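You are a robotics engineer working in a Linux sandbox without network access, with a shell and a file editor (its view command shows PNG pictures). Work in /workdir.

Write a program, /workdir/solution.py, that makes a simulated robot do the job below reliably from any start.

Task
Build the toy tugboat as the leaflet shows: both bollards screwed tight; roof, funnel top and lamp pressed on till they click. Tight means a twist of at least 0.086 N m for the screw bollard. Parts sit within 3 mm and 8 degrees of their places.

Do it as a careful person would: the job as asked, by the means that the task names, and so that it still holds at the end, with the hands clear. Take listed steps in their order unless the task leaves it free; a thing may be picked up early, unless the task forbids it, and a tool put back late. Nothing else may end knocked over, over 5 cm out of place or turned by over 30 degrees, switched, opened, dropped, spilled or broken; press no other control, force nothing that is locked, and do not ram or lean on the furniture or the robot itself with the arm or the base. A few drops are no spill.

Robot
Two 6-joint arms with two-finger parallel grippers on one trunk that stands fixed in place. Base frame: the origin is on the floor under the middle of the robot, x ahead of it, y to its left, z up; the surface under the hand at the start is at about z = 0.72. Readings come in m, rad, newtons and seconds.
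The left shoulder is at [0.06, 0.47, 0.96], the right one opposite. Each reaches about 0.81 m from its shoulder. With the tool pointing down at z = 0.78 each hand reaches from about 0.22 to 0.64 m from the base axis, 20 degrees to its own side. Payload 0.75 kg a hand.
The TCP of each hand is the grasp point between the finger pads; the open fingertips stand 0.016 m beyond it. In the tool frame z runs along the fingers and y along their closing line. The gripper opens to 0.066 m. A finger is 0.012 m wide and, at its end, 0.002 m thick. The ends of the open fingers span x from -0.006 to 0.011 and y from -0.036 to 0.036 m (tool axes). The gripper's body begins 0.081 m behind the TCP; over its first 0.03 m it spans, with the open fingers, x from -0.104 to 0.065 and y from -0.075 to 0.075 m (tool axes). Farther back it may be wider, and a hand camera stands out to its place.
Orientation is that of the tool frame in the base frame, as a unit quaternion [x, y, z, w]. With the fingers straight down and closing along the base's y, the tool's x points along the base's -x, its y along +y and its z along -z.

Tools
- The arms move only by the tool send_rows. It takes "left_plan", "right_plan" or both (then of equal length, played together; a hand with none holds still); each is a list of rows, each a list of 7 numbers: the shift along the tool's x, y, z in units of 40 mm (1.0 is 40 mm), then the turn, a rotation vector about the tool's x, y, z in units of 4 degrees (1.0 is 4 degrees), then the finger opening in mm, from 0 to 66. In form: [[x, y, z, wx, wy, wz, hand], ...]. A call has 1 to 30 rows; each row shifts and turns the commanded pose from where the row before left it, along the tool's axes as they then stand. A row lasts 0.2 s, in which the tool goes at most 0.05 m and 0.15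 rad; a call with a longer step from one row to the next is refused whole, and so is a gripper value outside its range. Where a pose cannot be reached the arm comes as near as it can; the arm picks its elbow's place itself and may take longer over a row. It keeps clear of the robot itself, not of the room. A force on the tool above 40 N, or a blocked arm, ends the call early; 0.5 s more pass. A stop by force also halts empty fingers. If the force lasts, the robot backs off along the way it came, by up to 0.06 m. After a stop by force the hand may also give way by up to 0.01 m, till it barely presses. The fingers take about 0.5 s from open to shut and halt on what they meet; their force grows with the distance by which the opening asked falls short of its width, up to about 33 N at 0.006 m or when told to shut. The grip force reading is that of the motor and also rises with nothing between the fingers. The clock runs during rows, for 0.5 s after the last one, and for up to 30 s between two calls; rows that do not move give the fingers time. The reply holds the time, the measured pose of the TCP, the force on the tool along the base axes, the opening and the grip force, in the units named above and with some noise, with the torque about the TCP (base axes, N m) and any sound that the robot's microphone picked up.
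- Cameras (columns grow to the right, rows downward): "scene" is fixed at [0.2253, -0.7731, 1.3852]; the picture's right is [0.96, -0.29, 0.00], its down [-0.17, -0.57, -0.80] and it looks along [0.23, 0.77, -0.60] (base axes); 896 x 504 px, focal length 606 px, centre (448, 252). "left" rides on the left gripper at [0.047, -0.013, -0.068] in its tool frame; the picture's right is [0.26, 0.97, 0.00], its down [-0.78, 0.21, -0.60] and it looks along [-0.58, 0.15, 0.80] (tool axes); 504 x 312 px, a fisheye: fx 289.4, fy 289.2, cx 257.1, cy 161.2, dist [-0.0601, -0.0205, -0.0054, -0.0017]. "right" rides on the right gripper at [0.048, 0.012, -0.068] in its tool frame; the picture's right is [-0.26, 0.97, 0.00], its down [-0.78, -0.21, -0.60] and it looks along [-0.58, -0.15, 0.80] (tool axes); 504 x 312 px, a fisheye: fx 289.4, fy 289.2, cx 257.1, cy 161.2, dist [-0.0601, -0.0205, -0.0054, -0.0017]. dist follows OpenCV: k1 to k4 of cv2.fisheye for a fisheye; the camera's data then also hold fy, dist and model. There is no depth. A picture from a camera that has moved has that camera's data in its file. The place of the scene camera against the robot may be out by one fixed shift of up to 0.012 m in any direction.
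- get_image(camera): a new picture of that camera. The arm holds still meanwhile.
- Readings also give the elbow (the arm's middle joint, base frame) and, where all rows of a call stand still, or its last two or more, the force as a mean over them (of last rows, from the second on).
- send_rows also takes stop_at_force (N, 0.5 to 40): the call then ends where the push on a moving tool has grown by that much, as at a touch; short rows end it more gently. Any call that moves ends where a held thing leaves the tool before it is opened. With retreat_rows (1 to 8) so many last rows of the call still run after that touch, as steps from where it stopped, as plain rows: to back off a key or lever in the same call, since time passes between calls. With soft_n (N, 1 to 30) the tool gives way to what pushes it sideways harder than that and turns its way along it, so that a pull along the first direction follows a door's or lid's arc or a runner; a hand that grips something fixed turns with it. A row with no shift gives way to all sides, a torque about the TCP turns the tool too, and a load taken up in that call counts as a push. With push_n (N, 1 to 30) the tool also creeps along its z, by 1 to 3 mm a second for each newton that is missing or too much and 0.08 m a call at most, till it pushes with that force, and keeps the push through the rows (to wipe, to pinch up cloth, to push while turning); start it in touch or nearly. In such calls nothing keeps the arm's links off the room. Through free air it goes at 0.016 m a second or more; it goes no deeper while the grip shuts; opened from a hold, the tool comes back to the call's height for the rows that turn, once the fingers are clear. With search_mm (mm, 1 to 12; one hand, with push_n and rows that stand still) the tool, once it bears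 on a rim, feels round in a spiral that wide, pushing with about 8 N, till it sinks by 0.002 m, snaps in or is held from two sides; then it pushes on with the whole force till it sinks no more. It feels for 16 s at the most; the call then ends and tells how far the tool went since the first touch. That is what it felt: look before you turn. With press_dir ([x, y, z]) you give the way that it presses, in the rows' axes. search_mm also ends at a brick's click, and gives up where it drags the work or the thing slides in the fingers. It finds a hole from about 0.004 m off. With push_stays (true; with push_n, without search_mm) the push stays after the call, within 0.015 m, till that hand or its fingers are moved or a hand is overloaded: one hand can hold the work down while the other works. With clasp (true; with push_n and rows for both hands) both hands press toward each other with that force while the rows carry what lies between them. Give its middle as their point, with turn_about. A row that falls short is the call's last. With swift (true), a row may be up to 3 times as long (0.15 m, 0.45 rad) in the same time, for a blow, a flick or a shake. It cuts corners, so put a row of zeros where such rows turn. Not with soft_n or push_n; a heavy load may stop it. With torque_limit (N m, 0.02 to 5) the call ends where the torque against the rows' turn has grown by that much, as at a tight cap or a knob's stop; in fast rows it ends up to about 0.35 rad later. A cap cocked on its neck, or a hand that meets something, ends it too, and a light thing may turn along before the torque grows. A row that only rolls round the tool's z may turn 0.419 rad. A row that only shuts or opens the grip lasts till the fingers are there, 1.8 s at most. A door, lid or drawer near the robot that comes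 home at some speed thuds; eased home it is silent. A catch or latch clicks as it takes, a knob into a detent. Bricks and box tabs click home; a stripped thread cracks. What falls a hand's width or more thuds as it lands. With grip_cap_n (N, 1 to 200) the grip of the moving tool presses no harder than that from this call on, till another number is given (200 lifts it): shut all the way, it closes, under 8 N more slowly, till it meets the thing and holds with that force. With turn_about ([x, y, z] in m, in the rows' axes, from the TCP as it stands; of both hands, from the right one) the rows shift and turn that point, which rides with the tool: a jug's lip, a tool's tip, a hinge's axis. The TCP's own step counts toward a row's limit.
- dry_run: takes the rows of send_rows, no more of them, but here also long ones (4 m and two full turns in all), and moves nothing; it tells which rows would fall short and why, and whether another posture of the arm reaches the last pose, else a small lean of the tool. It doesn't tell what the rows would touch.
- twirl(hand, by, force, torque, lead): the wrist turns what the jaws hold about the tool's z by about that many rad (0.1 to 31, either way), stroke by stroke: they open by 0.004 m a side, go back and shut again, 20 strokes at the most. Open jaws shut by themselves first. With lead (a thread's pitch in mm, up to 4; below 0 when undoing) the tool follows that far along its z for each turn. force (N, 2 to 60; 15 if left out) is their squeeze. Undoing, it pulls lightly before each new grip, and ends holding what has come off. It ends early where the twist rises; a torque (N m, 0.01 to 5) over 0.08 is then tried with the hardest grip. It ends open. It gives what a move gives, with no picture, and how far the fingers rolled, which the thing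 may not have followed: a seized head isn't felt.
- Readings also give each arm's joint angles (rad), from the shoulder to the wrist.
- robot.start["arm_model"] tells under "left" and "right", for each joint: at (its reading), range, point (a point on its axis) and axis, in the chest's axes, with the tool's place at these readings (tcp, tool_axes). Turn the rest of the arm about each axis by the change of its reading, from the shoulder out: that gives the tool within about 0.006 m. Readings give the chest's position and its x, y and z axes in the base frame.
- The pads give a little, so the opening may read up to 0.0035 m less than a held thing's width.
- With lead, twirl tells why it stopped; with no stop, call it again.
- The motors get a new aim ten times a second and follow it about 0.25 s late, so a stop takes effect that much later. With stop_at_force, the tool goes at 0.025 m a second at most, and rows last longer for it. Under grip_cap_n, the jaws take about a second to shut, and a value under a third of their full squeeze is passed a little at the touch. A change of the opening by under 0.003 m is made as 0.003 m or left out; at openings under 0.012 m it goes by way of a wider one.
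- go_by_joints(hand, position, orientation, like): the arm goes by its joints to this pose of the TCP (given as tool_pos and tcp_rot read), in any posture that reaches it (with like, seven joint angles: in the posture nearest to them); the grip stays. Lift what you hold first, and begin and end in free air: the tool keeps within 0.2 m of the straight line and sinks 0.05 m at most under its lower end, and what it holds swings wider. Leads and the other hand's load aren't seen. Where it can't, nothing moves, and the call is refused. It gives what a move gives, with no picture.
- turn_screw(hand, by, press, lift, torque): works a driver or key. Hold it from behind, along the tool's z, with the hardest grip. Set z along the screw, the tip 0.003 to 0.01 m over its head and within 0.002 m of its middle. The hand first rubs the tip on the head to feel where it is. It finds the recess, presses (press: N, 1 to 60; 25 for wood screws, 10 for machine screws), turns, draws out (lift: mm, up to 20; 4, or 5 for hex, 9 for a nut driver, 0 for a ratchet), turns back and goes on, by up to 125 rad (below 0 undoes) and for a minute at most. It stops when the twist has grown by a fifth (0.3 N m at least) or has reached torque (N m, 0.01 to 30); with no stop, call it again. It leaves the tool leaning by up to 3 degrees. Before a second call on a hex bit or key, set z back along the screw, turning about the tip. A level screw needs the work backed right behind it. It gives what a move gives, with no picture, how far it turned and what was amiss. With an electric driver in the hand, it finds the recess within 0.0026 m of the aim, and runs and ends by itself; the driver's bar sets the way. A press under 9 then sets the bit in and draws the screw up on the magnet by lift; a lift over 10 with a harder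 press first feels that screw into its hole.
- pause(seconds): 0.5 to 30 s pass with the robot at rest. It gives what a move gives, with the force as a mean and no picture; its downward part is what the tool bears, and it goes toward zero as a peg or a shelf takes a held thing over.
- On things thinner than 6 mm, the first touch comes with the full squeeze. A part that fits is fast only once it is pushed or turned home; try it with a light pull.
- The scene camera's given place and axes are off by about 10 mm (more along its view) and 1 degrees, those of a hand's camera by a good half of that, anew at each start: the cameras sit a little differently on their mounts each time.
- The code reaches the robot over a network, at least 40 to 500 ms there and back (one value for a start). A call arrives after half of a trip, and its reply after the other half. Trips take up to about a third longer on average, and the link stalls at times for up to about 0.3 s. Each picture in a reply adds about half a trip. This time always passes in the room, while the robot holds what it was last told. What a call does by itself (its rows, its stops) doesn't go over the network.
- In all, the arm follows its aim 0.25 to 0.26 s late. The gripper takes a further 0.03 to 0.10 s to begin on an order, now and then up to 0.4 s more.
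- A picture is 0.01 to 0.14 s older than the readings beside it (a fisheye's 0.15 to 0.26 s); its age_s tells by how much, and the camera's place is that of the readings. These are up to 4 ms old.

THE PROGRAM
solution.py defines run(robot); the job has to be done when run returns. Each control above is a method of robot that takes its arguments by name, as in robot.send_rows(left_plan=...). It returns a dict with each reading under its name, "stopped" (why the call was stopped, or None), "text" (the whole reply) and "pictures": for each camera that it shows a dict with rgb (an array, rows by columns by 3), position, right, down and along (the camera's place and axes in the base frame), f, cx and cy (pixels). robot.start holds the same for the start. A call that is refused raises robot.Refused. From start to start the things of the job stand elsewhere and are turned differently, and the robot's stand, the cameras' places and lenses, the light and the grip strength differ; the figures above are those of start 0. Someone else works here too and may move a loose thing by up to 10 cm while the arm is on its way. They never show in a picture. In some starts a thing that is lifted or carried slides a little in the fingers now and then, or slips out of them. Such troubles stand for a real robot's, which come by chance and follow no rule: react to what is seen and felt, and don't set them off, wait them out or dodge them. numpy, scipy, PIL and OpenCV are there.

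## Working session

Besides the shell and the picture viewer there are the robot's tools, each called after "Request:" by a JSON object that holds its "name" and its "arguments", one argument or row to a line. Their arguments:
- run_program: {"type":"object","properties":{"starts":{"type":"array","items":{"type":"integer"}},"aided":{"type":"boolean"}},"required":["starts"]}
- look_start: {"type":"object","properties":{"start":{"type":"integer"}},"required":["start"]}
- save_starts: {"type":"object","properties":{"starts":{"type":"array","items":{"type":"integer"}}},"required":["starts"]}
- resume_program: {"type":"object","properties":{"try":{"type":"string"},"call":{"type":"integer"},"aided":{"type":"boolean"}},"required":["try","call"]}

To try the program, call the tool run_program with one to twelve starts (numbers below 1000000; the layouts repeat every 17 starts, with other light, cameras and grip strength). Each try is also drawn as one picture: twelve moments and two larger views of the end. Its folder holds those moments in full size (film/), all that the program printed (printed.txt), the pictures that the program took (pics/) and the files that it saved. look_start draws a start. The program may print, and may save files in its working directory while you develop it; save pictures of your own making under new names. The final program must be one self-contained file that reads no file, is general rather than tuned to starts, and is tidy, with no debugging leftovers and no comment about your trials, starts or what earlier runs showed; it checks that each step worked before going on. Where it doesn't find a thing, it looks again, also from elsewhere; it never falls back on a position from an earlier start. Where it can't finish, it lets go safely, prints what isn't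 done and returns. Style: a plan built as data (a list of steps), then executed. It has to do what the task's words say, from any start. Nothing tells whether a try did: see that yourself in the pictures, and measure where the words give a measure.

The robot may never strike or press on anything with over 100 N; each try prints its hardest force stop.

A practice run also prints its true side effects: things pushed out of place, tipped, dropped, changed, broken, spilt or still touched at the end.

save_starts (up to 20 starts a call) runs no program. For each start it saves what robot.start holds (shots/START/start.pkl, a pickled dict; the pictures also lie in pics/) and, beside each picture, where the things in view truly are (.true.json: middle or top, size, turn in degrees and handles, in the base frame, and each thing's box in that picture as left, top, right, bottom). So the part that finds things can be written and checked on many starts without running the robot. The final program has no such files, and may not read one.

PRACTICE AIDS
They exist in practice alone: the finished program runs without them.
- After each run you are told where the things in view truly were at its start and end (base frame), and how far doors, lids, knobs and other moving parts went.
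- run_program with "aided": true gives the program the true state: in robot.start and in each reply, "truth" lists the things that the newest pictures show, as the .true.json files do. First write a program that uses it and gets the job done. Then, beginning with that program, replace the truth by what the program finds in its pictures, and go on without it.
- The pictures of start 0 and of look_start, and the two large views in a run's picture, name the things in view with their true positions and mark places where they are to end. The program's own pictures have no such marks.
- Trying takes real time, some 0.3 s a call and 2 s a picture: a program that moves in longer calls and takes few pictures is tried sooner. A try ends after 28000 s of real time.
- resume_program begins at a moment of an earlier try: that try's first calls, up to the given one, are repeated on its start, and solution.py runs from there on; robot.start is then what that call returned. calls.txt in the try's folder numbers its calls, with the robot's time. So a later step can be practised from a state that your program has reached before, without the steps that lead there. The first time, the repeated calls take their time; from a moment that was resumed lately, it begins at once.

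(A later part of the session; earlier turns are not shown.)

```bash
cd /workdir; cat src/parts.py src/space.py
```

```text
from arm import *
# ---------------------------------------------------------------- the kit (millimetres; x points to the bow)

BOARD_TOP, TABLE_TOP = 0.728, 0.7205
QUARTER = np.pi / 2
ROUND = 24
PAD = np.array([3.6, 0.0, 12.9]) * MM
TILTS = np.radians([*range(-130, -60, 10), *range(-60, 61, 5), *range(70, 131, 10)])


def spot(x=0.0, y=0.0, z=0.0, rot=None):
    return frame((x, y, z), rot)


def mirrored(half):
    return np.array([(x, -y) for x, y in half] + list(half[::-1]))


def oblong(length, width):
    return mirrored([(-length, width), (length, width)])


def polygon(radius, sides=20):
    angles = (np.arange(sides) + 0.5) * 2 * np.pi / sides
    return radius * np.column_stack([np.cos(angles), np.sin(angles)])


def level(outline, z):
    return np.column_stack([outline, np.full(len(outline), z)])


def inset(outline, by):
    inward = unit(np.roll(outline, -1, 0) - outline)[:, ::-1] * (-1, 1)
    before = np.roll(inward, 1, 0)
    return outline + by * (inward + before) / (1 + (inward * before).sum(1))[:, None]


def wall(quarter, out, along=0.0, z=0.0):
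    """A frame on an upright wall that faces so many quarter turns from the bow."""
    return frame(rot=rot_z(quarter * QUARTER)) @ spot(out, along, z, np.array([[0, 0, 1.0], [1, 0, 0], [0, 1, 0]]))


STUDS, HOLES, POCKETS = (-109.5, 104.0), (-109.0, 105.0), (-45.6, 19.3)
RIM, FLOOR, DECK, CABIN, HOUSE, ROOF, RING = 43.4, 18.2, 5.9, 35.3, 30.1, 10.6, 13.6
POST, CUP, PEG, FORK = -26.1, (71.1, 29.0), (-75.8, 35.2), (-165.6, 0.0, 35.6)


def hull_shape():
    rim = mirrored([(-135.3, 48.1), (-117.0, 57.3), (26.8, 57.3), (63.1, 52.9), (93.2, 43.1), (118.2, 26.5), (133.5, 7.4)])
    shape = Shape().loft([level(rim * (0.894, 0.786), 0), level(rim, RIM), level(inset(rim, 4.2), RIM),
                          level(inset(rim, 7.1), FLOOR)], "red")
    for x in STUDS:
        shape.turned([(6.9, FLOOR), (6.9, 43.8)], "red", spot(x))
        shape.turned([(4.0, 43.8), (4.0, 62.0), (3.0, 63.9)], "white", spot(x))
    for x in POCKETS:
        walls = ((17.7, FLOOR), (17.7, 22.6), (14.8, 22.6), (14.8, FLOOR))
        shape.loft([level(oblong(half, half) + (x, 0), z) for half, z in walls], "red", (False, False))
    for y in ((-31.4, -23.7), (23.7, 31.4)):
        shape.box((-177.4, -130.3), y, (22.0, 32.1), "red")
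        shape.box((-177.4, -169.9), y, (32.1, 42.3), "red").box((-161.3, -153.8), y, (32.1, 42.3), "red")
    return shape


def deck_shape():
    rim = mirrored([(-135.1, 48.2), (-119.2, 57.7), (27.9, 57.7), (64.8, 53.1), (95.1, 43.0), (120.0, 26.0), (135.1, 7.0)])
    shape = Shape().prism(rim, 0, DECK, "tan").box((-45.0, 45.3), (-23.1, 23.1), (DECK, 18.5), "tan")
    for x in HOLES:
        shape.patch(polygon(4.56), spot(x, 0, DECK), "hole")
    for side in (-1, 1):
        shape.turned([(6.87, DECK), (6.87, 17.0)], "tan", spot(PEG[0], side * PEG[1]))
        shape.tube(10.46, 13.45, DECK, 12.3, "tan", spot(CUP[0], side * CUP[1]))
    return shape


def cabin_shape():
    shape = Shape().loft([level(oblong(49.85, 27.85), z) for z in (0, 14.4, CABIN)], ["blue", "white"])
    shape.box((10.8, 43.1), (-19.1, 19.1), (CABIN, 42.5), "white")
    shape.turned([(5.75, CABIN), (5.75, 77.6), (4.5, 77.6), (4.5, 85.3), (3.0, 86.8)], "white", spot(POST))
    for quarter in (1, 3):
        for along in (-33.9, -11.3, 11.3, 33.9):
            shape.patch(polygon(5.87), wall(quarter, 27.85, along, 24.85), "glass")
    return shape


def house_shape():
    shape = Shape().box((-21, 21), (-23.9, 23.9), (0, HOUSE), "yellow").box((-18.4, 18.4), (-21.35, 21.35), (HOUSE, 35.4), "yellow")
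    for quarter in range(4):
        out, middle, half = (23.9, 9.25, 7.57) if quarter % 2 else (21.0, 10.6, 8.65)
        for along in (-middle, middle):
            shape.patch(oblong(half, 6.05), wall(quarter, out, along, 21.9), "glass")
    return shape


def life_ring_shape():
    corners = ((12.8, 3.2), (12.8, 8.3), (11.2, 8.3), (11.2, 3.2))
    profile = [(r + 3.2 * np.sin(a), z - 3.2 * np.cos(a))
               for k, (r, z) in enumerate(corners) for a in (k + np.array([0, 0.5, 1])) * QUARTER]
    return Shape().turned(profile + profile[:1], "orange", caps=(False, False), smooth=True)


def lamp_shape():
    dome = [(7.27, 8.7)] + [(7.27 * np.cos(a), 13.1 + 7.3 * np.sin(a)) for a in np.linspace(0, 1.4, 6)]
    return Shape().turned([(7.1, 0), (7.1, 8.7)], "orange").turned(dome, "amber", smooth=True)


def wheel_shape():
    shape, axle = Shape(), spot(rot=rot_x(QUARTER))
    for low in (-22.6, 19.4):
        shape.prism(polygon(25.0, 8), low, low + 3.2, "yellow", axle)
    for low in (-32.8, 22.6):
        shape.turned([(3.5, low), (3.5, low + 10.2)], "white", axle)
    for k in range(4):
        shape.box((-24.5, 24.5), (-19.4, 19.4), (-1, 1), "yellow", spot(rot=rot_y((k + 0.5) * np.pi / 4)))
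    return shape


def finger_shape(side):
    """A finger in the tool's frame, with the hand shut."""
    rings = []
    for z, front in ((-81, 19.2), (-59, 19.1), (-57, 23.6), (-54, 25.8), (-51, 27.0), (-48, 27.1), (-45, 26.4),
                     (-42, 24.2), (-38, 19.3), (15.88, 8.55)):
        back = 15.8 - z
        low, inner, outer = -1.36 - 0.358 * min(back, 68), 0.1 * min(back, 73) - 0.05, 1.81 + 0.442 * back if z > -40 else 27.07
        near, far = sorted((side * inner, side * outer))
        rings.append(np.array([(low, near, z), (front, near, z), (front, far, z), (low, far, z)]))
    return Shape().loft(rings, "finger").done()


FINGERS = {side: finger_shape(side) for side in (-1, 1)}


class Pinch:
    """Where a part may be held: the point between the pads, the width there, and the headings of the closing line.

    Without headings the part is held end to end."""

    def __init__(self, point, width, headings=(0,), toll=0.0):
        self.point, self.width, self.toll = np.array(point) * MM, width * MM, toll
        turns = [tool_turn(yaw, tilt) for yaw in np.radians(headings) for tilt in TILTS] or [rot_x(QUARTER), rot_x(-QUARTER)]
        self.tools = [frame(self.point, turn if len(headings) else turn @ tool_turn(0, 0)) @ frame(-PAD) for turn in turns]


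class Kind:
    """A sort of part: its shape, how often it repeats in a turn, its pinches and the ways it can lie."""

    def __init__(self, name, shape, repeats=1, pinches=(), tumbles=(), flips=False, rolls=False):
        self.name, self.shape, self.repeats, self.pinches = name, shape.done(), repeats, pinches
        self.turns_that_count = np.array([1, not rolls, repeats != ROUND])
        self.twins = [frame(rot=rot_z(k * 2 * np.pi / repeats)) for k in range(repeats)]
        if flips:
            self.twins += [twin @ frame(UP * self.shape.high[2], rot_x(np.pi)) for twin in self.twins]
        self.rests = [frame(-UP * (self.shape.vertices @ turn[2]).min(), turn) for turn in (np.eye(3), *tumbles)]


class Part:
    def __init__(self, kind, pose):
        self.kind, self.shape, self.pose, self.fitted = kind, kind.shape, pose, False

    @property
    def middle(self):
        return carry(self.pose, self.shape.middle)

    @property
    def top(self):
        return carry(self.pose, self.shape.vertices)[:, 2].max()

    @property
    def upright(self):
        return min(lean(self.pose @ twin) for twin in self.kind.twins) < 0.4

    def misfit(self, seat):
        """How far the part is beside and above a seat, and by what angle it is turned from it."""
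        miss = self.middle - carry(seat, self.shape.middle)
        turns = [vector_of((inverse(seat @ twin) @ self.pose)[:3, :3]) for twin in self.kind.twins]
        return np.hypot(*miss[:2]), miss[2], np.linalg.norm(min(turns, key=np.linalg.norm) * self.kind.turns_that_count)


ON_SIDE, ON_EDGE, OVER = rot_y(QUARTER), rot_x(QUARTER), rot_y(np.pi)
ANY_WAY = range(0, 360, 15)

BOARD = Kind("board", Shape().box((-349.2, 349.2), (-179.1, 179.1), (-7.6, 0), "teal"), 2)
HULL = Kind("hull", hull_shape())
DECK_PLATE = Kind("deck", deck_shape(), 1, [Pinch((x, 0, 13), 46.2, (0, 180), toll) for x, toll in ((-6, 0), (-28, 3), (16, 3), (30, 6))])
WEIGHT = Kind("ballast weight", Shape().box((-13.85, 13.85), (-13.85, 13.85), (0, 19.3), "steel"), 4,
              [Pinch((0, 0, 13.5), 27.7)], [ON_SIDE], True)
BOLLARD = Kind("bollard", Shape().turned([(8.5, 0), (8.5, 7.45), (12.57, 7.45), (12.57, 17.8), (8.6, 19), (2, 20)], "black"),
               ROUND, [Pinch((0, 0, 12.8), 25.1)], [ON_SIDE, OVER])
BARREL = Kind("barrel", Shape().turned([(9.7, z) for z in (0, 7.3, 9.9, 17.6, 20.2, 27.5)],
                                       ["brown", "hoop", "brown", "hoop", "brown"]),
              ROUND, [Pinch((0, 0, 17), 19.4)], [ON_SIDE], True)
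LIFE_RING = Kind("life ring", life_ring_shape(), ROUND, [Pinch((0, 0, 7.5), 32.0)], [], True)
CABIN_BOX = Kind("cabin", cabin_shape(), 1, [Pinch((0, 0, 24), 55.7, (0, 180)), Pinch((POST, 0, 56), 11.5, ANY_WAY, 3.0)],
                 [ON_EDGE, ON_EDGE.T])
RED_RING, WHITE_RING = (Kind(f"{paint} funnel ring", Shape().tube(6.5, 14.8, 0, RING, paint), ROUND,
                             [Pinch((0, 0, 8.5), 29.6)], [ON_SIDE], True) for paint in ("red", "white"))
FUNNEL_TOP = Kind("funnel top", Shape().turned([(15.77, 0), (15.77, 16.6), (12.5, 16.6), (12.5, 12.4)], "black"),
                  ROUND, [Pinch((0, 0, 9), 31.5)], [ON_SIDE, OVER])
WHEELHOUSE = Kind("wheelhouse", house_shape(), 2, [Pinch((0, 0, 21), 47.8), Pinch((0, 0, 21), 42.0, (90,))], [ON_SIDE, ON_EDGE, OVER])
ROOF_PLATE = Kind("roof", Shape().box((-22.8, 22.8), (-25.75, 25.75), (0, ROOF), "blue").tube(7.3, 10.6, ROOF, 22.3, "blue"), 2,
                  [Pinch((0, 0, 7.5), 51.5), Pinch((0, 0, 7.5), 45.6, (90,)), Pinch((0, 0, 17.5), 21.2, ANY_WAY[:12], 3.0)],
                  [OVER, ON_SIDE, ON_EDGE])
MAST = Kind("mast", Shape().turned([(7, 0), (7, 26), (3.64, 26), (3.64, 57.2), (2.24, 57.2), (2.24, 65.2), (1, 66.7)], "white"),
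            ROUND, [Pinch((0, 0, 19.5), 14.0)], [ON_SIDE])
PENNANT = Kind("pennant", Shape().tube(4.15, 7, 0, 17.6, "green").prism([(6.5, 0.3), (31.7, 9), (6.5, 17.5)], -1, 1, "green",
                                                                      spot(rot=ON_EDGE)),
               1, [Pinch((0, 0, 9.5), 14.0, (0, 180)), Pinch((0, 0, 9.5), 14.0, (-30, -15, 15, 30, 150, 165, 195, 210), 1.0),
                   Pinch((0, 0, 13.5), 14.0, (-45, -30, 0, 30, 45, 135, 150, 180, 210, 225), 3.0)],
               [rot_y(0.19) @ ON_EDGE], True)
LAMP = Kind("lamp", lamp_shape(), ROUND, [Pinch((0, 0, 9.5), 14.4), Pinch((0, 0, 10.2), 20.3, (), 4.0)], [ON_SIDE])
WHEEL = Kind("paddle wheel", wheel_shape(), 2, [Pinch((0, 0, 15), 45.2)], rolls=True)

KIT = [CABIN_BOX, WHEEL, WHEELHOUSE, ROOF_PLATE, WEIGHT, WEIGHT, FUNNEL_TOP, RED_RING, RED_RING, WHITE_RING, LIFE_RING,
       LIFE_RING, BARREL, BARREL, BOLLARD, BOLLARD, MAST, PENNANT, LAMP]
from parts import *
# ---------------------------------------------------------------- free space

GAZE = unit([0.0, -0.33, 1.0])
MARGINS = ((0, 0.2), (1, 0.4), (2, 0.6), (4, 0.8), (7, 0.8), (12, 12.0))
AMPLE = len(MARGINS)
STAND_FRONT, STAND_TOP = 0.183, 0.84
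HAND_BOXES = (((-28, 28), (-79, 79), (-115, -78)), ((-110, -20), (-29, 29), (-140, -84)),
              ((20, 70), (-5, 31), (-112, -62)), ((-35, 35), (-35, 35), (-230, -115)))
KNUCKLE = ((-30, 29), (6, 30), (-81, -37))
FINGER_POINTS, KNUCKLE_POINTS = FINGERS[1].skin(3 * MM), Shape().box(*KNUCKLE, "finger").done().skin(9 * MM)
FINGER_POINTS = FINGER_POINTS[FINGER_POINTS[:, 2] > -0.04]
PALM_POINTS = np.concatenate([Shape().box(*box, "finger").done().skin(10 * MM) for box in HAND_BOXES])


def paired(points, opening):
    one = points + (0, opening / 2, 0)
    return np.concatenate([one, one * (1, -1, 1)])


def palm_points(arm, opening):
    return np.concatenate([PALM_POINTS * (1, arm.mirror, 1), paired(KNUCKLE_POINTS, opening)])


def hand_points(arm, opening):
    return np.concatenate([palm_points(arm, opening), paired(FINGER_POINTS, opening)])


def lifted(poses, by):
    return poses + frame(UP * by) - np.eye(4)


def height_map(parts, corner, cells, cell, floor):
    top = np.full(cells, floor, np.float32)
    faces = [carry(part.pose, part.shape.vertices)[part.shape.quads[part.shape.normals @ part.pose[2, :3] > 0.02]] for part in parts]
    for face in sorted((face for some in faces for face in some), key=lambda face: face[:, 2].max()):
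        cv2.fillConvexPoly(top, np.round((face[:, :2] - corner)[:, ::-1] / cell * 16).astype(np.int32), float(face[:, 2].max()), shift=4)
    return top


class Ground:
    """Height maps of all that stands on the table, each with a wider margin than the one before."""

    def __init__(self, parts, back_wall=(1, 0), floor=TABLE_TOP, corner=(0.1, -0.6), size=(800, 1200)):
        self.corner, self.size, self.floor = np.array(corner), np.array(size), floor
        top = height_map(parts, self.corner, size, MM, floor)
        beyond = corner[0] + np.arange(size[0]) * MM - back_wall[0]
        behind = np.abs(corner[1] + np.arange(size[1]) * MM - back_wall[1]) < 0.3
        top = np.maximum(top, floor + np.clip(1.75 * beyond, 0, 0.33)[:, None] * behind).astype(np.float32)
        if floor == TABLE_TOP:
            top[:int((STAND_FRONT - corner[0]) / MM)] = STAND_TOP
        maps, grown = [], 0
        for across, above in MARGINS:
            top = cv2.dilate(top, cv2.getStructuringElement(cv2.MORPH_ELLIPSE, (2 * (across - grown) + 1,) * 2))
            maps.append((top + np.float32(above * MM - floor)).astype(np.float16))
            grown = across
        self.maps = np.stack(maps, -1).reshape(-1, AMPLE)

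    def cells(self, points):
        cell = np.clip(((points[..., :2] - self.corner) / MM + 0.5).astype(int), 0, self.size - 1)
        return cell[..., 0] * self.size[1] + cell[..., 1]

    def room(self, poses, points):
        """For each pose, how many of the margins the points keep; 0 is a collision."""
        kept = np.zeros(len(poses), int)
        for start in range(0, len(poses), 100):
            some = poses[start:start + 100]
            placed = points @ some[:, :3, :3].transpose(0, 2, 1) + (some[:, None, :3, 3] - UP * self.floor)
            cells, kept[start:start + 100] = self.cells(placed), AMPLE
            pose, point = np.nonzero(self.maps[cells, -1] > placed[..., 2])
            np.minimum.at(kept, start + pose, (self.maps[cells[pose, point]] <= placed[pose, point, 2:]).sum(1))
        return kept

    def hides(self, target, eyes):
        """Whether something stands between a point and each of the eyes."""
        line = target + unit(eyes - target)[:, None] * np.arange(0.025, 0.12, 0.003)[:, None]
        return (self.maps[self.cells(line), 2] > line[..., 2] - self.floor).any(1)


def raised(arm, joints, height):
    """The joints that hold the tool at a height, drawn toward the shoulder as far as the reach demands."""
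    pose = arm.pose_at(joints)
    lift, inward = max(height - pose[2, 3], 0), unit((arm.base[:3, 3] - pose[:3, 3]) * (1, 1, 0))
    for ease, back in ((ease, back) for ease in (1, 0.7, 0.4, 0) for back in np.arange(0, 0.6 * lift + MM, 0.005)):
        turn = rot_of(vector_of(tool_turn(heading(pose) + np.pi, 0) @ pose[:3, :3].T) * (1 - ease))
        high = frame(pose[:3, 3] + UP * lift + inward * back, turn @ pose[:3, :3])
        if arm.reaches(high) and np.abs(arm.joints_at(high) - joints).max() < 1.5:
            return arm.joints_at(high)
    return joints


def route(arm, ground, goal, points):
    """The lowest series of joint angles that takes the points, which ride with the tool, clear to the goal."""
    start, best = arm.joints, None
    ends = [arm.pose_at(start), arm.pose_at(goal)]
    tight = ground.room(np.array(ends), points)
    for lift in (None, 0.0, 0.025, 0.05, 0.08, 0.12, 0.17, 0.23):
        stops = [start, goal]
        if lift is not None:
            stops[1:1] = [raised(arm, joints, max(end[2, 3] for end in ends) + lift) for joints in stops]
        poses = np.array([arm.pose_at(joints) for a, b in zip(stops, stops[1:])
                          for joints in np.linspace(a, b, int(np.abs(b - a).max() / 0.025) + 2)])
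        due = np.full(len(poses), AMPLE)
        for end, room in zip(ends, tight):
            if room < AMPLE:
                due = np.minimum(due, room + np.linalg.norm(poses[:, :3, 3] - end[:3, 3], axis=1) // 0.012)
        short = np.maximum(due - ground.room(poses, points), 0).max()
        if best is None or short < best[0]:
            best = short, stops
        if short == 0:
            break
    if best[0] > 2:
        raise Setback(f"the {arm.side} arm has no free way")
    stops = best[1]
    return [stop for before, stop in zip(stops, stops[1:]) if np.abs(stop - before).max() > 1e-3]


def viewpoint(arm, ground, target, distance, taken=(), slant=0.45):
    """Joint angles from which the hand's camera sees a point well, and from another side than the eyes in `taken`."""
    ahead, poses = arm.bearing(target), []
    for yaw, tilt in ((ahead + yaw, tilt) for yaw in np.radians(range(-150, 151, 15)) for tilt in np.radians(range(-40, 41, 10))):
        turn = tool_turn(yaw, tilt)
        poses.append(frame(target - turn @ carry(arm.mount, GAZE * distance), turn))
    poses = np.array(poses)
    poses = poses[arm.reaches(poses)]
    poses = poses[ground.room(lifted(poses, -0.015), hand_points(arm, WIDE_OPEN)) == AMPLE]
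    if not len(poses):
        return None
    eyes, joints = (poses @ arm.mount)[:, :3, 3], arm.joints_at(poses)
    sights = unit(eyes - target)
    cost = 4 * (np.arccos(sights[:, 2]) - slant) ** 2 + 0.25 * np.abs(joints - arm.joints).max(1) + 3 * ground.hides(target, eyes)
    cost += 0.3 * np.maximum(0.6 - joints[:, [2, 4]], 0).sum(1) / 0.3 + 0.1 * np.abs(joints[:, 5])
    for eye in taken:
        cost += 1.5 * np.exp(-0.5 * (np.linalg.norm(sights - unit(eye - target), axis=1) / 0.35) ** 2)
    return joints[cost.argmin()]
```

```bash
cd /workdir; cat src/scene.py
```

```text
from space import *
# ---------------------------------------------------------------- what the cameras tell

FLAT = np.array([30 * MM, 30 * MM, 1e-6, 1e-6, 1e-6, 1.0])
SLACK = np.array([0.35 * MM] * 3 + [0.002] * 3)
ARM_SPREAD = np.array([0.01] * 3 + [0.03] * 3 + [0.001] + [0.03] * 5)
KNUCKLES = {side: Shape().box((-32, 29), sorted((side * 9, side * 45)), (-81, -39), "finger").done() for side in (-1, 1)}


class Shot:
    """A picture with the joint angles at which it was taken."""

    def __init__(self, arm, picture):
        self.arm, self.picture, self.joints, self.opening = arm, picture, arm.joints.copy(), arm.opening
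        self.slack, self.masks = np.eye(4), None
        self.slack = inverse(self.camera) @ arm.trim @ self.camera
        board = picture.board_colour()
        arm.board_colour = arm.board_colour if board is None else board
        picture.sort_hues(arm.board_colour)

    @property
    def camera(self):
        return self.arm.base @ linkage(self.joints + self.arm.zero)[2] @ self.arm.mount @ self.slack

    def hand(self, shapes=FINGERS):
        tool = self.camera @ inverse(self.arm.mount)
        return [(shape, tool @ frame((0, side * self.opening / 2, 0))) for side, shape in shapes.items()]

    def sketch(self, bodies):
        """The distance and the hue of the bodies at every third pixel."""
        cells = np.stack(np.meshgrid(*(np.arange(1, size, 3) for size in self.picture.size)), -1)
        depth, _, _, hue = render(self.camera, bodies, self.picture.rays(cells.reshape(-1, 2)))
        return depth.reshape(cells.shape[:2]), hue.reshape(cells.shape[:2])

    def guard(self, held=False):
        """The pixels that the hand may cover; a held part is seen up to the very fingers."""
        if self.masks is None:
            masks = [np.isfinite(self.sketch(self.hand(shapes))[0]).repeat(3, 0).repeat(3, 1) for shapes in (KNUCKLES, FINGERS)]
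            self.masks = [cv2.dilate(mask.astype(np.uint8), np.ones((9, 9))) > 0 for mask in (masks[0] | masks[1], masks[0])]
        return self.masks[held]

    def shows(self, point):
        seen = carry(inverse(self.camera), point)
        pixel = self.picture.project(seen)
        return seen[2] > 0 and self.picture.holds(pixel, 8) and not self.guard()[int(pixel[1]), int(pixel[0])]

    def edges(self, parts, wanted, reach, spacing=3.0, held=False):
        bodies = [(part.shape, part.pose) for part in parts] + self.hand()
        found = expected_edges(self.picture, self.camera, bodies, [parts.index(part) for part in wanted], spacing, self.guard(held))
        return [(part, match_edges(self.picture, edges, reach)) for part, edges in zip(wanted, found) if len(edges.depth)]


def in_frame(terms, pose, target):
    """Turn derivatives by a motion in the frame `pose` into those by a motion in the frame `target`."""
    local = inverse(target) @ pose
    shift = terms[:, :3] @ local[:3, :3].T
    return np.hstack([shift, terms[:, 3:] @ local[:3, :3].T + cross(local[:3, 3], shift)])


def find_mount(arm, shots):
    """Work out how the camera sits on the hand from the outlines of the fingers."""
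    shifts = (np.array(list(np.ndindex(15, 15, 19))) - (7, 7, 9)) * (2, 2, 2.5) * MM
    score, arm.mount = np.zeros(len(shifts)), arm.nominal_mount

    def outlines(shot):
        fingers = [(shape, frame((0, side * shot.opening / 2, 0))) for side, shape in FINGERS.items()]
        found = expected_edges(shot.picture, arm.mount, fingers, (0, 1), 3.0)
        return [(inverse(arm.mount) @ pose, edges.only(edges.border)) for (_, pose), edges in zip(fingers, found)]

    for shot in shots:
        grey = np.log(shot.picture.soft.max(2) + 5)
        bright = cv2.GaussianBlur(np.clip(grey, *np.percentile(grey, (20, 50))), (0, 0), 1.5)
        for _, edges in outlines(shot):
            edges = edges.only((edges.points[:, 2] > -0.025) & (np.arange(len(edges.depth)) % 2 == 0))
            for way in (-1, 1):
                points = shot.picture.rays(edges.pixels + way * 6 * edges.normals) * edges.depth[:, None]
                cell = np.clip(shot.picture.project(points - shifts[:, None]).astype(int), 0, shot.picture.size - 1)
                score += way * bright[cell[..., 1], cell[..., 0]] @ np.sign(edges.step[:, 0])
    arm.mount = arm.nominal_mount @ frame(shifts[score.argmax()])
    prior = np.diag(np.repeat([0.01, 0.015], 3) ** -2.0)
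    for reach in (12, 8, 6, 4, 3, 2, 2):
        normal, pull, fits = prior.copy(), prior @ step_of(inverse(arm.nominal_mount) @ arm.mount), []
        for shot in shots:
            for local, edges in outlines(shot):
                miss, slope, weight = edge_terms(shot.picture, local, match_edges(shot.picture, edges, reach), max(0.6, 0.35 * reach))
                slope = -in_frame(slope, local, np.eye(4))
                normal, pull = normal + slope.T @ (slope * weight[:, None]), pull + slope.T @ (weight * miss)
                fits.extend((np.abs(miss) < 0.8) & (weight > 0))
        arm.mount = arm.mount @ nudge(-np.linalg.solve(normal, pull))
    return np.mean(fits)


def calibrate(shots, parts, loose, reaches):
    """Adjust the arms, the pictures and the loose parts together till the parts' edges fit all pictures."""
    arms = list(dict.fromkeys(shot.arm for shot in shots))
    places, size = {}, 0
    for thing, count in [(arm, 12) for arm in arms] + [(thing, 6) for thing in shots + loose]:
        places[thing], size = np.arange(size, size + count), size + count
    for reach in reaches:
        found = [(shot, part, edges) for shot in shots for part, edges in shot.edges(parts, parts, reach, 4.0 + reach / 4)]
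        for scale in (max(0.8, 0.6 * reach), max(0.6, 0.3 * reach)):
            spread, pull = np.zeros(size), np.zeros(size)
            for arm in arms:
                spread[places[arm]], pull[places[arm]] = ARM_SPREAD, np.append(step_of(inverse(arm.shoulder) @ arm.base), arm.zero)
            for shot in shots:
                spread[places[shot]], pull[places[shot]] = SLACK * max(1, reach / 6), step_of(shot.slack)
            for part in loose:
                spread[places[part]] = FLAT * (0.2, 0.2, 1, 1, 1, 0.2)
            normal, pull, chains, fits = np.diag(spread ** -2), pull / spread ** 2, {}, {shot: [0] for shot in shots}
            for shot in shots:
                axes, pivots, _ = linkage(shot.joints + shot.arm.zero)
                joints = np.hstack([cross(pivots, axes), axes])
                chains[shot] = shot.camera, np.vstack([np.eye(6), joints]).T
            for shot, part, edges in found:
                camera, chain = chains[shot]
                miss, slope, weight = edge_terms(shot.picture, inverse(camera) @ part.pose, edges, scale)
                terms = [-in_frame(slope, part.pose, shot.arm.base) @ chain, -in_frame(slope, part.pose, camera)]
                index = [places[shot.arm], places[shot]]
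                if part in loose:
                    terms.append(in_frame(slope, part.pose, frame(part.pose[:3, 3])))
                    index.append(places[part])
                terms, index, weight = np.hstack(terms), np.concatenate(index), weight / max(1, reach / 3) ** 2
                normal[np.ix_(index, index)] += terms.T @ (terms * weight[:, None])
                pull[index] += terms.T @ (weight * miss)
                fits[shot].extend((np.abs(miss) < 0.8) & (weight > 0))
            step = -np.linalg.solve(normal, pull)
            for arm in arms:
                arm.base, arm.zero = arm.base @ nudge(step[places[arm][:6]]), arm.zero + step[places[arm][6:]]
            for shot in shots:
                shot.slack = shot.slack @ nudge(step[places[shot]])
            for part in loose:
                part.pose = frame(part.pose[:3, 3] + step[places[part][:3]], rot_of(step[places[part][3:]]) @ part.pose[:3, :3])
    return np.array([np.mean(fits[shot]) for shot in shots])


def fit(shots, parts, moving, spread, reaches, about=None, held=False):
    """Move some parts as one body till their edges fit the pictures; gives the share of edges that do, and their number."""
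    about = frame(moving[0].middle) if about is None else about
    first, total, fits = [part.pose for part in moving], np.zeros(6), []
    for reach in reaches:
        found = [(shot, shot.camera, part, edges) for shot in shots for part, edges in shot.edges(parts, moving, reach, 2.0, held)]
        for scale in (max(0.8, 0.6 * reach), max(0.7, 0.4 * reach), max(0.6, 0.25 * reach)):
            normal, pull, fits = np.diag(spread ** -2.0), total / spread ** 2, []
            doubt = max(1, reach / 2) * max(1, sum(len(entry[3].depth) for entry in found) / 300)
            for shot, camera, part, edges in found:
                miss, slope, weight = edge_terms(shot.picture, inverse(camera) @ part.pose, edges, scale)
                slope, weight = in_frame(slope, part.pose, shifted(about, about[:3, :3] @ total[:3])), weight / doubt
                normal, pull = normal + slope.T @ (slope * weight[:, None]), pull + slope.T @ (weight * miss)
                fits.extend((np.abs(miss) < 0.9) & (weight > 0))
            total = total - np.linalg.solve(normal, pull)
            for part, pose in zip(moving, first):
                part.pose = about @ nudge(total) @ inverse(about) @ pose
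    return np.sum(fits) / (len(fits) + 5), len(fits)


def register(shot, parts, plays, spread, reaches):
    """Move the camera of a picture, and each known part within its play, till their edges fit it.

    Gives for each part that shows the share of its edges that fit, and their number."""
    known, slack = list(plays), shot.slack
    first, middles = [part.pose for part in known], [frame(part.middle) for part in known]
    spreads = np.concatenate([spread, *plays.values()])
    total, shares = np.zeros(len(spreads)), {}
    for reach in reaches:
        found, shares = shot.edges(parts, known, reach, 2.0), {}
        for scale in (max(0.8, 0.6 * reach), max(0.7, 0.4 * reach), max(0.6, 0.25 * reach)):
            firm = spreads ** -2.0 * np.where(np.arange(len(spreads)) < 6, 1, max(1, reach / 3) ** 2)
            normal, pull, camera = np.diag(firm), total * firm, shot.camera
            for part, edges in found:
                miss, slope, weight = edge_terms(shot.picture, inverse(camera) @ part.pose, edges, scale)
                terms = np.hstack([-in_frame(slope, part.pose, camera), in_frame(slope, part.pose, frame(part.middle))])
                index = np.append(np.arange(6), np.arange(6) + 6 * known.index(part) + 6)
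                shares[part] = np.mean((np.abs(miss) < 0.9) & (weight > 0)), len(miss)
                weight = weight / max(1, reach / 2) / (1 + len(miss) / 150)
                normal[np.ix_(index, index)] += terms.T @ (terms * weight[:, None])
                pull[index] += terms.T @ (weight * miss)
            total = total - np.linalg.solve(normal, pull)
            shot.slack = slack @ nudge(total[:6])
            for part, pose, middle, step in zip(known, first, middles, total.reshape(-1, 6)[1:]):
                part.pose = middle @ nudge(step) @ inverse(middle) @ pose
    return shares


def align(shot, parts):
    """Turn the camera of a picture till the colours of known parts roughly fall where they show."""
    _, hue = shot.sketch([(part.shape, part.pose) for part in parts])
    hue = np.where(cv2.dilate((hue >= 0).astype(np.uint8), np.ones((13, 13))) > 0, np.maximum(hue, HUE_OF["teal"]), -1)
    row, column = np.nonzero((hue >= 0) & ~shot.guard()[1::3, 1::3])
    row, column = (index[::len(index) // 1200 + 1] for index in (row, column))
    if len(row) < 200:
        return
    rays, best = shot.picture.rays(np.column_stack([column, row]) * 3 + 1), np.zeros(3)
    for step, count in ((0.03, 9), (0.01, 7)):
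        turns = best + (np.array(list(np.ndindex(count, count, count))) - count // 2) * step
        pixels = shot.picture.project(rays @ Rotation.from_rotvec(turns).as_matrix())
        cell = np.clip(pixels.astype(int), 0, shot.picture.size - 1)
        odds = shot.picture.odds[cell[..., 1] // 2, cell[..., 0] // 2, hue[row, column]]
        seen = shot.picture.holds(pixels) & ~shot.guard()[cell[..., 1], cell[..., 0]]
        best = turns[((odds * seen).sum(1) / (seen.sum(1) + 30) - 300 * (turns ** 2).sum(1)).argmax()]
    shot.slack = shot.slack @ frame(rot=rot_of(best))


class Layers:
    """What the pictures show at a few heights over a patch of the table, leaving out the parts that are known."""

    LEVELS = np.array([4, 11, 19, 32]) * MM
    patterns = {}

    def __init__(self, shots, parts, low, high, cell, floor=TABLE_TOP):
        self.low, self.cell = np.array(low), cell
        cells = tuple(((np.array(high) - low) / cell).astype(int))
        self.floor = height_map(parts, self.low, cells, cell, floor)
        flat = self.low + np.stack(np.meshgrid(*map(np.arange, cells), indexing="ij"), -1) * cell
        points = np.concatenate([np.dstack([flat, self.floor + level]).reshape(-1, 3) for level in self.LEVELS]).astype(np.float32)
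        total, weight = np.zeros((len(points), len(HUES)), np.float32), np.zeros((len(points), 1), np.float32)
        for shot in shots:
            seen = carry(inverse(shot.camera).astype(np.float32), points)
            reach = np.linalg.norm(seen, axis=1)
            index = np.flatnonzero((seen[:, 2] > 0.55 * reach) & (reach < 0.55))
            pixels = shot.picture.project(seen[index])
            inside = shot.picture.holds(pixels)
            index, pixels = index[inside], pixels[inside]
            column, row = (pixels + 0.5).astype(int).T
            depth, hue = shot.sketch([(part.shape, part.pose) for part in parts])
            known = cv2.dilate((hue[..., None] == np.arange(len(HUES))).astype(np.uint8), np.ones((3, 3)))
            known[..., HUE_OF["teal"]] = 0
            known[..., HUE_OF["steel"]] = known[..., HUE_OF["white"]] = known[..., HUE_OF["steel"]] | known[..., HUE_OF["white"]]
            share = ((depth[row // 3, column // 3] > reach[index]) & ~shot.guard()[row, column]) * (0.2 / reach[index]) ** 3
            total[index] += shot.picture.hues(pixels) * (1 - known[row // 3, column // 3]) * (share[:, None] / 255).astype(np.float32)
            weight[index, 0] += share
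        self.odds = ((total @ ALIKE + 0.02 * 0.3) / (weight + 0.02)).reshape(len(self.LEVELS), *cells, -1)

    def pattern(self, kind, rest):
        """How a part shows in the layers when it is seen from all round: a zero-mean mask for each level and hue."""
        key = kind, rest, self.cell
        if key not in self.patterns:
            corners = carry(kind.rests[rest], kind.shape.vertices)
            middle = (corners.min(0) + corners.max(0)) / 2 * (1, 1, 0)
            pose, half = shifted(kind.rests[rest], -middle), int((np.hypot(*(corners - middle).T[:2]).max() + 0.01) / self.cell)
            flat = (np.array(list(np.ndindex(2 * half + 1, 2 * half + 1))) - half) * self.cell
            masks = {}
            for k, height in enumerate(self.LEVELS[self.LEVELS < max(corners[:, 2].max() + MM, 0.005)]):
                points, shares = np.column_stack([flat, np.full(len(flat), height)]), np.zeros((len(flat), len(HUES)))
                for eye in [0.25 * UP] + [rot_z(turn * np.pi / 4) @ (0.13, 0, 0.22) for turn in range(8)]:
                    hue = render(frame(eye), [(kind.shape, pose)], unit(points - eye))[3]
                    shares += (hue[:, None] == np.arange(len(HUES))) / 9
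                for hue in np.flatnonzero(shares.max(0) > 0.3):
                    mask = shares[:, hue].reshape(2 * half + 1, -1).astype(np.float32)
                    near = cv2.dilate((shares.sum(1) > 0.4).reshape(mask.shape).astype(np.uint8),
                                      cv2.getStructuringElement(cv2.MORPH_ELLIPSE, (2 * int(0.008 / self.cell) + 1,) * 2)) > 0
                    masks[k, hue] = (mask - mask[near].mean()) * near
            scale = sum((mask ** 2).sum() for mask in masks.values())
            self.patterns[key] = pose, {which: mask / scale for which, mask in masks.items()}, half
        return self.patterns[key]

    def guesses(self, kind, rest, count):
        """The likeliest poses of a part that lies in a given way, with their scores."""
        pose, masks, half = self.pattern(kind, rest)
        on_end = abs(kind.rests[rest][2, 2]) > 0.9
        period = 360 // kind.repeats if on_end else 360
        yaws = np.arange(0, period, 15 if half * self.cell < 0.05 else 7.5 if half * self.cell < 0.1 else 5)
        best, which = np.full(self.floor.shape, -1, np.float32), np.zeros(self.floor.shape)
        for yaw in yaws:
            spin = cv2.getRotationMatrix2D((half, half), yaw, 1)
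            score = sum(cv2.filter2D(self.odds[level, ..., hue], -1, cv2.warpAffine(mask, spin, mask.shape))
                        for (level, hue), mask in masks.items())
            which[score > best], best = yaw, np.maximum(best, score)
        best *= np.where(self.floor > TABLE_TOP + MM, 1, 0.7)
        found = []
        for _ in range(count):
            cell = np.unravel_index(best.argmax(), best.shape)
            around = tuple(slice(max(k - half // 2, 0), k + half // 2 + 1) for k in cell)
            place = (*(self.low + np.array(cell) * self.cell), np.percentile(self.floor[around], 60))
            found.append((float(best[cell]), frame(place, rot_z(np.radians(which[cell]))) @ pose))
            best[around] = -1
        return found


def nearest(shots, point, count):
    return sorted((shot for shot in shots if shot.shows(point)), key=lambda shot: np.linalg.norm(shot.camera[:3, 3] - point))[:count]


def around(parts, part):
    """The parts that may hide or back a part, and the part itself."""
    return [other for other in parts if other is not part and
            np.linalg.norm(other.middle - part.middle) < other.shape.radius + part.shape.radius + 0.08] + [part]


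def agreement(shots, parts, part):
    """How well the pictures show the part's colours where it should show."""
    odds, bodies = [], [(other.shape, other.pose) for other in parts]
    for shot in shots:
        corners = shot.picture.project(carry(inverse(shot.camera) @ part.pose, part.shape.vertices))
        low, high = np.maximum(corners.min(0), 0), np.minimum(corners.max(0), shot.picture.size - 1)
        pixels = low + np.array(list(np.ndindex(22, 22))) / 21 * np.maximum(high - low, 0)
        pixels = pixels[shot.picture.holds(pixels)]
        _, owner, _, hue = render(shot.camera, bodies + shot.hand(), shot.picture.rays(pixels))
        mine = (owner == parts.index(part)) & (hue >= 0)
        shown = shot.picture.hues(pixels[mine]) @ ALIKE / 255
        odds.extend(shown[np.arange(mine.sum()), hue[mine]])
    return np.sum(odds) / (len(odds) + 10)


def merit(shots, parts, part, spread, reaches=(8, 5, 3, 2)):
    """Fit a part to the pictures; gives how well it then suits them, and how many of its edge points should show."""
    company = around(parts, part)
    share, count = fit(shots, company, [part], spread, reaches)
    return share + 0.5 * agreement(shots, company, part), count
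```

```bash
cd /workdir; cat src/bench.py src/steps.py
```

```text
from scene import *
# ---------------------------------------------------------------- what stands on the table

ROUGH = np.array([30 * MM, 30 * MM, 10 * MM, 0.04, 0.04, 0.3])
NEARBY = FLAT * (0.2, 0.2, 1, 1, 1, 0.3)
DRIFT = np.array([1.2 * MM] * 3 + [0.006] * 3)
OVERVIEWS = ((0.29, -5, 66), (0.33, 5, 30), (0.33, 5, 10), (0.38, 14, 66))
SURVEY = ((-0.1, 0.05), (0.07, 0.07), (0.04, 0.25), (-0.15, 0.25))
BOARD_IN_HULL = frame((-0.018, -0.06, 0))
UNKNOWN = Part(Kind("unknown", Shape().box((0, 800), (-600, 600), (0, 90), "table")), frame((0.1, 0, BOARD_TOP)))
SURE, LIKELY = 0.9, 0.68
NOTHING = np.zeros((0, 3))


def note(*a): pass  #DEV


def overlap(one, other):
    """Whether the middle of either part lies within the other."""
    inside = [carry(inverse(a.pose), b.middle) for a, b in ((one, other), (other, one))]
    return any(((point > part.shape.low - 2 * MM) & (point < part.shape.high + 2 * MM)).all()
               for point, part in zip(inside, (one, other)) if part.shape.radius < 0.1)


def play(part):
    """How far a part may stand from where it is thought to be."""
    turn = 0.35 * MM / part.shape.radius
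    if part.kind in (HULL, BOARD):
        return np.array([0.15 * MM] * 3 + [turn / 2] * 3)
    return np.array([0.5 * MM, 0.5 * MM, 0.3 * MM, turn, turn, turn]) * (1 if part.fitted else (1, 1, 0.7, 0.3, 0.3, 1))


def suspects(layers, shots, known, kind, rest, count):
    """Places where parts of this kind may lie in this way, each with its merit."""
    on_end, found = abs(kind.rests[rest][2, 2]) > 0.9, []
    turns = (0, np.pi) if kind.repeats == 1 or not on_end else (0, QUARTER) if kind.repeats == 2 else (0,)
    for score, pose in layers.guesses(kind, rest, count + 6):
        if score < 0.1 or len(found) > count and sum(worth > SURE for worth, _ in found) >= count:
            break
        parts = [Part(kind, spun(pose, turn, carry(pose, kind.shape.middle))) for turn in turns]
        trials = [(merit(nearest(shots, part.middle, 5), known, part, NEARBY)[0], part) for part in parts]
        found.append(max(trials, key=lambda trial: trial[0]))
    return found


class Bench:
    """All that is known of the things on the table, and the moves that serve to look at them."""

    def __init__(self, link):
        self.arms, self.parts, self.missing = link.arms, [], list(KIT)
        self.hull, self.board, self.leads = None, None, []

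    def loose(self, kind):
        return [part for part in self.parts if part.kind is kind and not part.fitted]

    def ground(self, *without, wary=False, coming=()):
        """The free space; a wary one also keeps above anything that has not been found."""
        wall = self.hull.pose[:2, 3] + (0.14, 0.05) if self.hull else (0.6, 0)
        return Ground([part for part in self.parts if part not in without] + [UNKNOWN] * wary + list(coming), wall)

    def travel(self, arm, joints, ground, load=NOTHING):
        """Take an arm, with the points of its load, to some joint angles; the other one makes way first."""
        other = self.arms[arm is self.arms[0]]
        if np.abs(other.joints - other.rest).max() > 0.1:
            self.park(other)
        self.go(arm, joints, ground, load)

    def climb(self, arm):
        """Raise an empty hand over all that may stand on the table unseen."""
        short = BOARD_TOP + UNKNOWN.shape.high[2] + 0.015 - carry(arm.pose, hand_points(arm, arm.opening))[:, 2].min()
        if short > 0.01:
            self.go(arm, raised(arm, arm.joints, arm.pose[2, 3] + short), self.ground())

    def park(self, arm):
        if self.missing:
            self.climb(arm)
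        self.go(arm, arm.rest, self.ground(wary=bool(self.missing)))

    def go(self, arm, joints, ground, load=NOTHING):
        if not arm.in_step:
            arm.get_in_step()
        arm.trim = np.eye(4)
        stops = [arm.joints] + route(arm, ground, joints, np.concatenate([hand_points(arm, arm.opening), load]))
        if len(stops) > 1:
            arm.follow(np.concatenate([arm.path_to(a, b) for a, b in zip(stops, stops[1:])]), settle=2)

    def look(self, arm, *doubtful, spread=DRIFT, host=None):
        """Take a picture, and correct the arm's reading by the parts in it that are not in doubt.

        The place of the `host` is corrected too, and a loose part that is plainly not there counts as lost."""
        shot = Shot(arm, arm.photograph())
        poses = {part: part.pose for part in self.parts if part not in doubtful}
        shares = register(shot, self.parts, {part: play(part) for part in poses}, spread, (8, 4, 2))
        shot.shares = {part: share for part, (share, count) in shares.items() if count >= 40}
        shot.moved = step_of(inverse(poses[host]) @ host.pose) if host else None  #DEV
        for part, pose in poses.items():
            part.pose = part.pose if part is host else pose
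        arm.trim = shot.camera @ inverse(arm.mount) @ inverse(arm.pose) @ arm.trim
        shot.quality = np.median(list(shot.shares.values()) or [0])  #DEV
        if np.median(list(shot.shares.values()) or [0]) > 0.45:
            for part, share in shot.shares.items():
                if share < 0.2 and not part.fitted and agreement([shot], around(self.parts, part), part) < 0.12:
                    note('  audit', part.kind.name, share, shot)  #DEV
                    self.lose(part)
        return shot

    def visit(self, arm, target, distances):
        """Bring the camera before a spot from several sides in turn."""
        ground, eyes = self.ground(wary=True), []
        self.climb(arm)
        for distance in distances:
            joints = viewpoint(arm, ground, target, distance, eyes)
            if joints is not None:
                self.travel(arm, joints, ground)
                eyes.append((arm.pose @ arm.mount)[:3, 3])
                yield

    def overview(self, arm, aside=0.0):
        shots = []
        for x, tilt, opening in OVERVIEWS:
            pose = frame((x, (aside - 0.03) * arm.mirror, 1.04), tool_turn(0, np.radians(tilt)))
            if not shots or np.abs(arm.joints_at(pose) - arm.joints).max() > 0.05:
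                self.travel(arm, arm.joints_at(pose), self.ground(wary=True))
            arm.set_grip(opening * MM)
            shots.append(Shot(arm, arm.photograph()))
        return shots

    def find_big(self, kind, shots, layers):
        """Find the hull or the deck in pictures that do not yet agree with each other."""
        pose, trials = layers.guesses(kind, 0, 1)[0][1], []
        for turn in (0, np.pi):
            parts = [Part(kind, spun(pose, turn, pose[:3, 3])) for _ in shots]
            scores = [np.prod(fit([shot], [part], [part], ROUGH, (20, 14, 10, 6, 3, 2))) for shot, part in zip(shots, parts)]
            trials.append((sum(scores), parts[np.argmax(scores)].pose))
        pose = max(trials, key=lambda trial: trial[0])[1]
        return Part(kind, frame((*pose[:2, 3], BOARD_TOP), rot_z(heading(pose))))

    def get_bearings(self, arm):
        """Calibrate an arm on the hull and the deck, from another place if they do not show well."""
        for aside in (0.0, -0.08, 0.06):
            arm.base, arm.zero = arm.shoulder.copy(), np.zeros(6)
            shots, parts = self.overview(arm, aside), self.parts
            if find_mount(arm, shots) < 0.5:
                continue
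            if not parts:
                layers = Layers(shots, [], (0.1, -0.4), (0.75, 0.4), 4 * MM, BOARD_TOP)
                parts = [self.find_big(kind, shots, layers) for kind in (HULL, DECK_PLATE)]
            for shot in shots:
                align(shot, parts)
            if np.median(calibrate(shots, parts, [] if self.parts else parts, (20, 14, 10, 7, 5, 3))) > 0.45:
                self.parts, self.hull, self.hull.fitted = parts, parts[0], True
                return shots
        raise Setback("the hull and the deck do not show")

    def survey(self):
        """Look the whole table over with both hands, calibrating them on the way, and find the parts."""
        self.parts, self.missing, self.hull, everything = [], list(KIT), None, []
        for arm in self.arms:
            shots = self.get_bearings(arm)
            for count, (ahead, aside) in enumerate(SURVEY):
                for _ in self.visit(arm, self.hull.pose[:3, 3] + (ahead, 0.015 - aside * arm.mirror, 0.01), (0.28, 0.22)):
                    shots.append(Shot(arm, arm.photograph()))
                    if count < 2:
                        align(shots[-1], self.parts)
                        calibrate(shots, self.parts, [], (10, 5))
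            everything += shots
        calibrate(everything, self.parts, self.parts, (8, 5, 3))
        self.board = Part(BOARD, self.hull.pose @ BOARD_IN_HULL)
        self.board.fitted = True
        self.parts.append(self.board)
        middle = self.hull.pose[:2, 3]
        for usual in (True, False):
            doubtful = self.search(everything, middle - (0.3, 0.42), middle + (0.2, 0.45), SURE, usual)
        self.quality = calibrate(everything, self.parts, self.parts, (5, 3, 2))
        self.check(doubtful)
        self.seek(everywhere=True)

    def search(self, shots, low, high, least, usual=False):
        """Find missing parts in pictures of a patch of the table, lying as they usually do or in any way; gives the doubtful finds."""
        if not self.missing or not shots:
            return []
        layers, doubtful = Layers(shots, self.parts, low, high, 2 * MM), []
        found = [suspect for kind in dict.fromkeys(self.missing) for rest in range(len(kind.rests))
                 if not usual or rest == (kind is LAMP)
                 for suspect in suspects(layers, shots, self.parts, kind, rest, self.missing.count(kind))]
        for worth, part in sorted(found, key=lambda suspect: -suspect[0]):
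            if worth > LIKELY - 0.15 and part.kind in self.missing and not any(overlap(part, other) for other in self.parts + doubtful):
                if worth > least:
                    part.merit = worth  #DEV
                    note('  found', part.kind.name, worth, part.middle / MM, np.degrees(lean(part.pose)))  #DEV
                    self.missing.remove(part.kind)
                    self.parts.append(part)
                else:
                    note('  doubtful', part.kind.name, worth, part.middle / MM, np.degrees(lean(part.pose)))  #DEV
                    doubtful.append(part)
        return doubtful

    def search_round(self, spot, reach, distances, least):
        arms = self.arms[::1 if spot[1] < 0 else -1]
        for arm in arms:
            shots = [self.look(arm) for _ in self.visit(arm, spot, distances)]
            note('  seek', spot / MM, [kind.name for kind in self.missing], *shots)  #DEV
            if shots:
                return self.search(shots, spot[:2] - reach, spot[:2] + reach, least)
        return []

    def check(self, doubtful):
        """Take a close look at the likeliest of some doubtful finds."""
        for part in doubtful[:3]:
            if part.kind in self.missing:
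                self.search_round(part.middle, part.shape.radius + 0.04, (0.2, 0.18, 0.18), LIKELY)

    def seek(self, everywhere=False):
        """Look for the missing parts where they were last seen, and then, if asked, all over the table."""
        spots = [self.hull.pose[:3, 3] + (x, y, 0.01) for y in (0.1, -0.08, 0.29, -0.27) for x in (-0.13, 0.07)] * everywhere
        while self.missing and (self.leads or spots):
            self.check(self.search_round((self.leads or spots).pop(0), 0.15, (0.28, 0.24, 0.22), SURE))
        self.leads = []

    def lose(self, part, spot=None):
        """Forget where a part is, and note where to look for it first."""
        self.parts.remove(part)
        self.missing.append(part.kind)
        self.leads.append(np.append((part.middle if spot is None else spot)[:2], BOARD_TOP + 0.015))
from plan import *
# ---------------------------------------------------------------- the plan

class Step:
    """A part to be fitted: on which part and where, how deep it goes in, and which of its points have to meet."""

    def __init__(self, name, kind, host, at, depth, fasten=None, marks=((0, 0, 0),), yaw=0.0, rests=0.0):
        self.name, self.kind, self.host, self.fasten, self.rests = name, kind, host, fasten, rests * MM
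        self.offset, self.depth, self.marks = frame(np.array(at) * MM, rot_z(yaw)), depth * MM, np.array(marks) * MM


def corners(length, width):
    return level(oblong(length, width), 0)


STEPS = [
    Step("aft ballast weight", WEIGHT, "hull", (POCKETS[0], 0, FLOOR), 4.4, marks=corners(14, 14)),
    Step("fore ballast weight", WEIGHT, "hull", (POCKETS[1], 0, FLOOR), 4.4, marks=corners(14, 14)),
    Step("deck", DECK_PLATE, "hull", (-0.75, 0, RIM), 20.5, marks=[(x, 0, 0) for x in HOLES]),
    Step("aft bollard", BOLLARD, "hull", (STUDS[0], 0, RIM + DECK), 14.6, "screw", rests=7.6),
    Step("fore bollard", BOLLARD, "hull", (STUDS[1], 0, RIM + DECK), 14.6, "screw", rests=7.6),
    Step("port barrel", BARREL, "deck", (*CUP, DECK), 6.4),
    Step("starboard barrel", BARREL, "deck", (CUP[0], -CUP[1], DECK), 6.4),
    Step("port life ring", LIFE_RING, "deck", (*PEG, DECK), 11.1),
    Step("starboard life ring", LIFE_RING, "deck", (PEG[0], -PEG[1], DECK), 11.1),
    Step("cabin", CABIN_BOX, "deck", (0.15, 0, DECK), 12.6, marks=corners(45, 23)),
    Step("lower red funnel ring", RED_RING, "cabin", (POST, 0, CABIN), 51.5),
    Step("white funnel ring", WHITE_RING, "cabin", (POST, 0, CABIN + RING), 51.5 - RING),
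    Step("upper red funnel ring", RED_RING, "cabin", (POST, 0, CABIN + 2 * RING), 51.5 - 2 * RING),
    Step("funnel top", FUNNEL_TOP, "cabin", (POST, 0, CABIN + 3 * RING), 51.5 - 3 * RING, "press", rests=5),
    Step("wheelhouse", WHEELHOUSE, "cabin", (26.95, 0, CABIN), 7.2, marks=corners(16, 19)),
    Step("roof", ROOF_PLATE, "wheelhouse", (0, 0, HOUSE), 5.3, "press", corners(18, 21), rests=2),
    Step("mast", MAST, "roof", (0, 0, ROOF), 11.7),
    Step("pennant", PENNANT, "mast", (0, 0, 26), 40.7, yaw=np.pi),
    Step("lamp", LAMP, "mast", (0, 0, 57.2), 9.5, "press", rests=4),
    Step("paddle wheel", WHEEL, "hull", FORK, 27.0, marks=[(0, y, 0) for y in (-27, 27)]),
]
```

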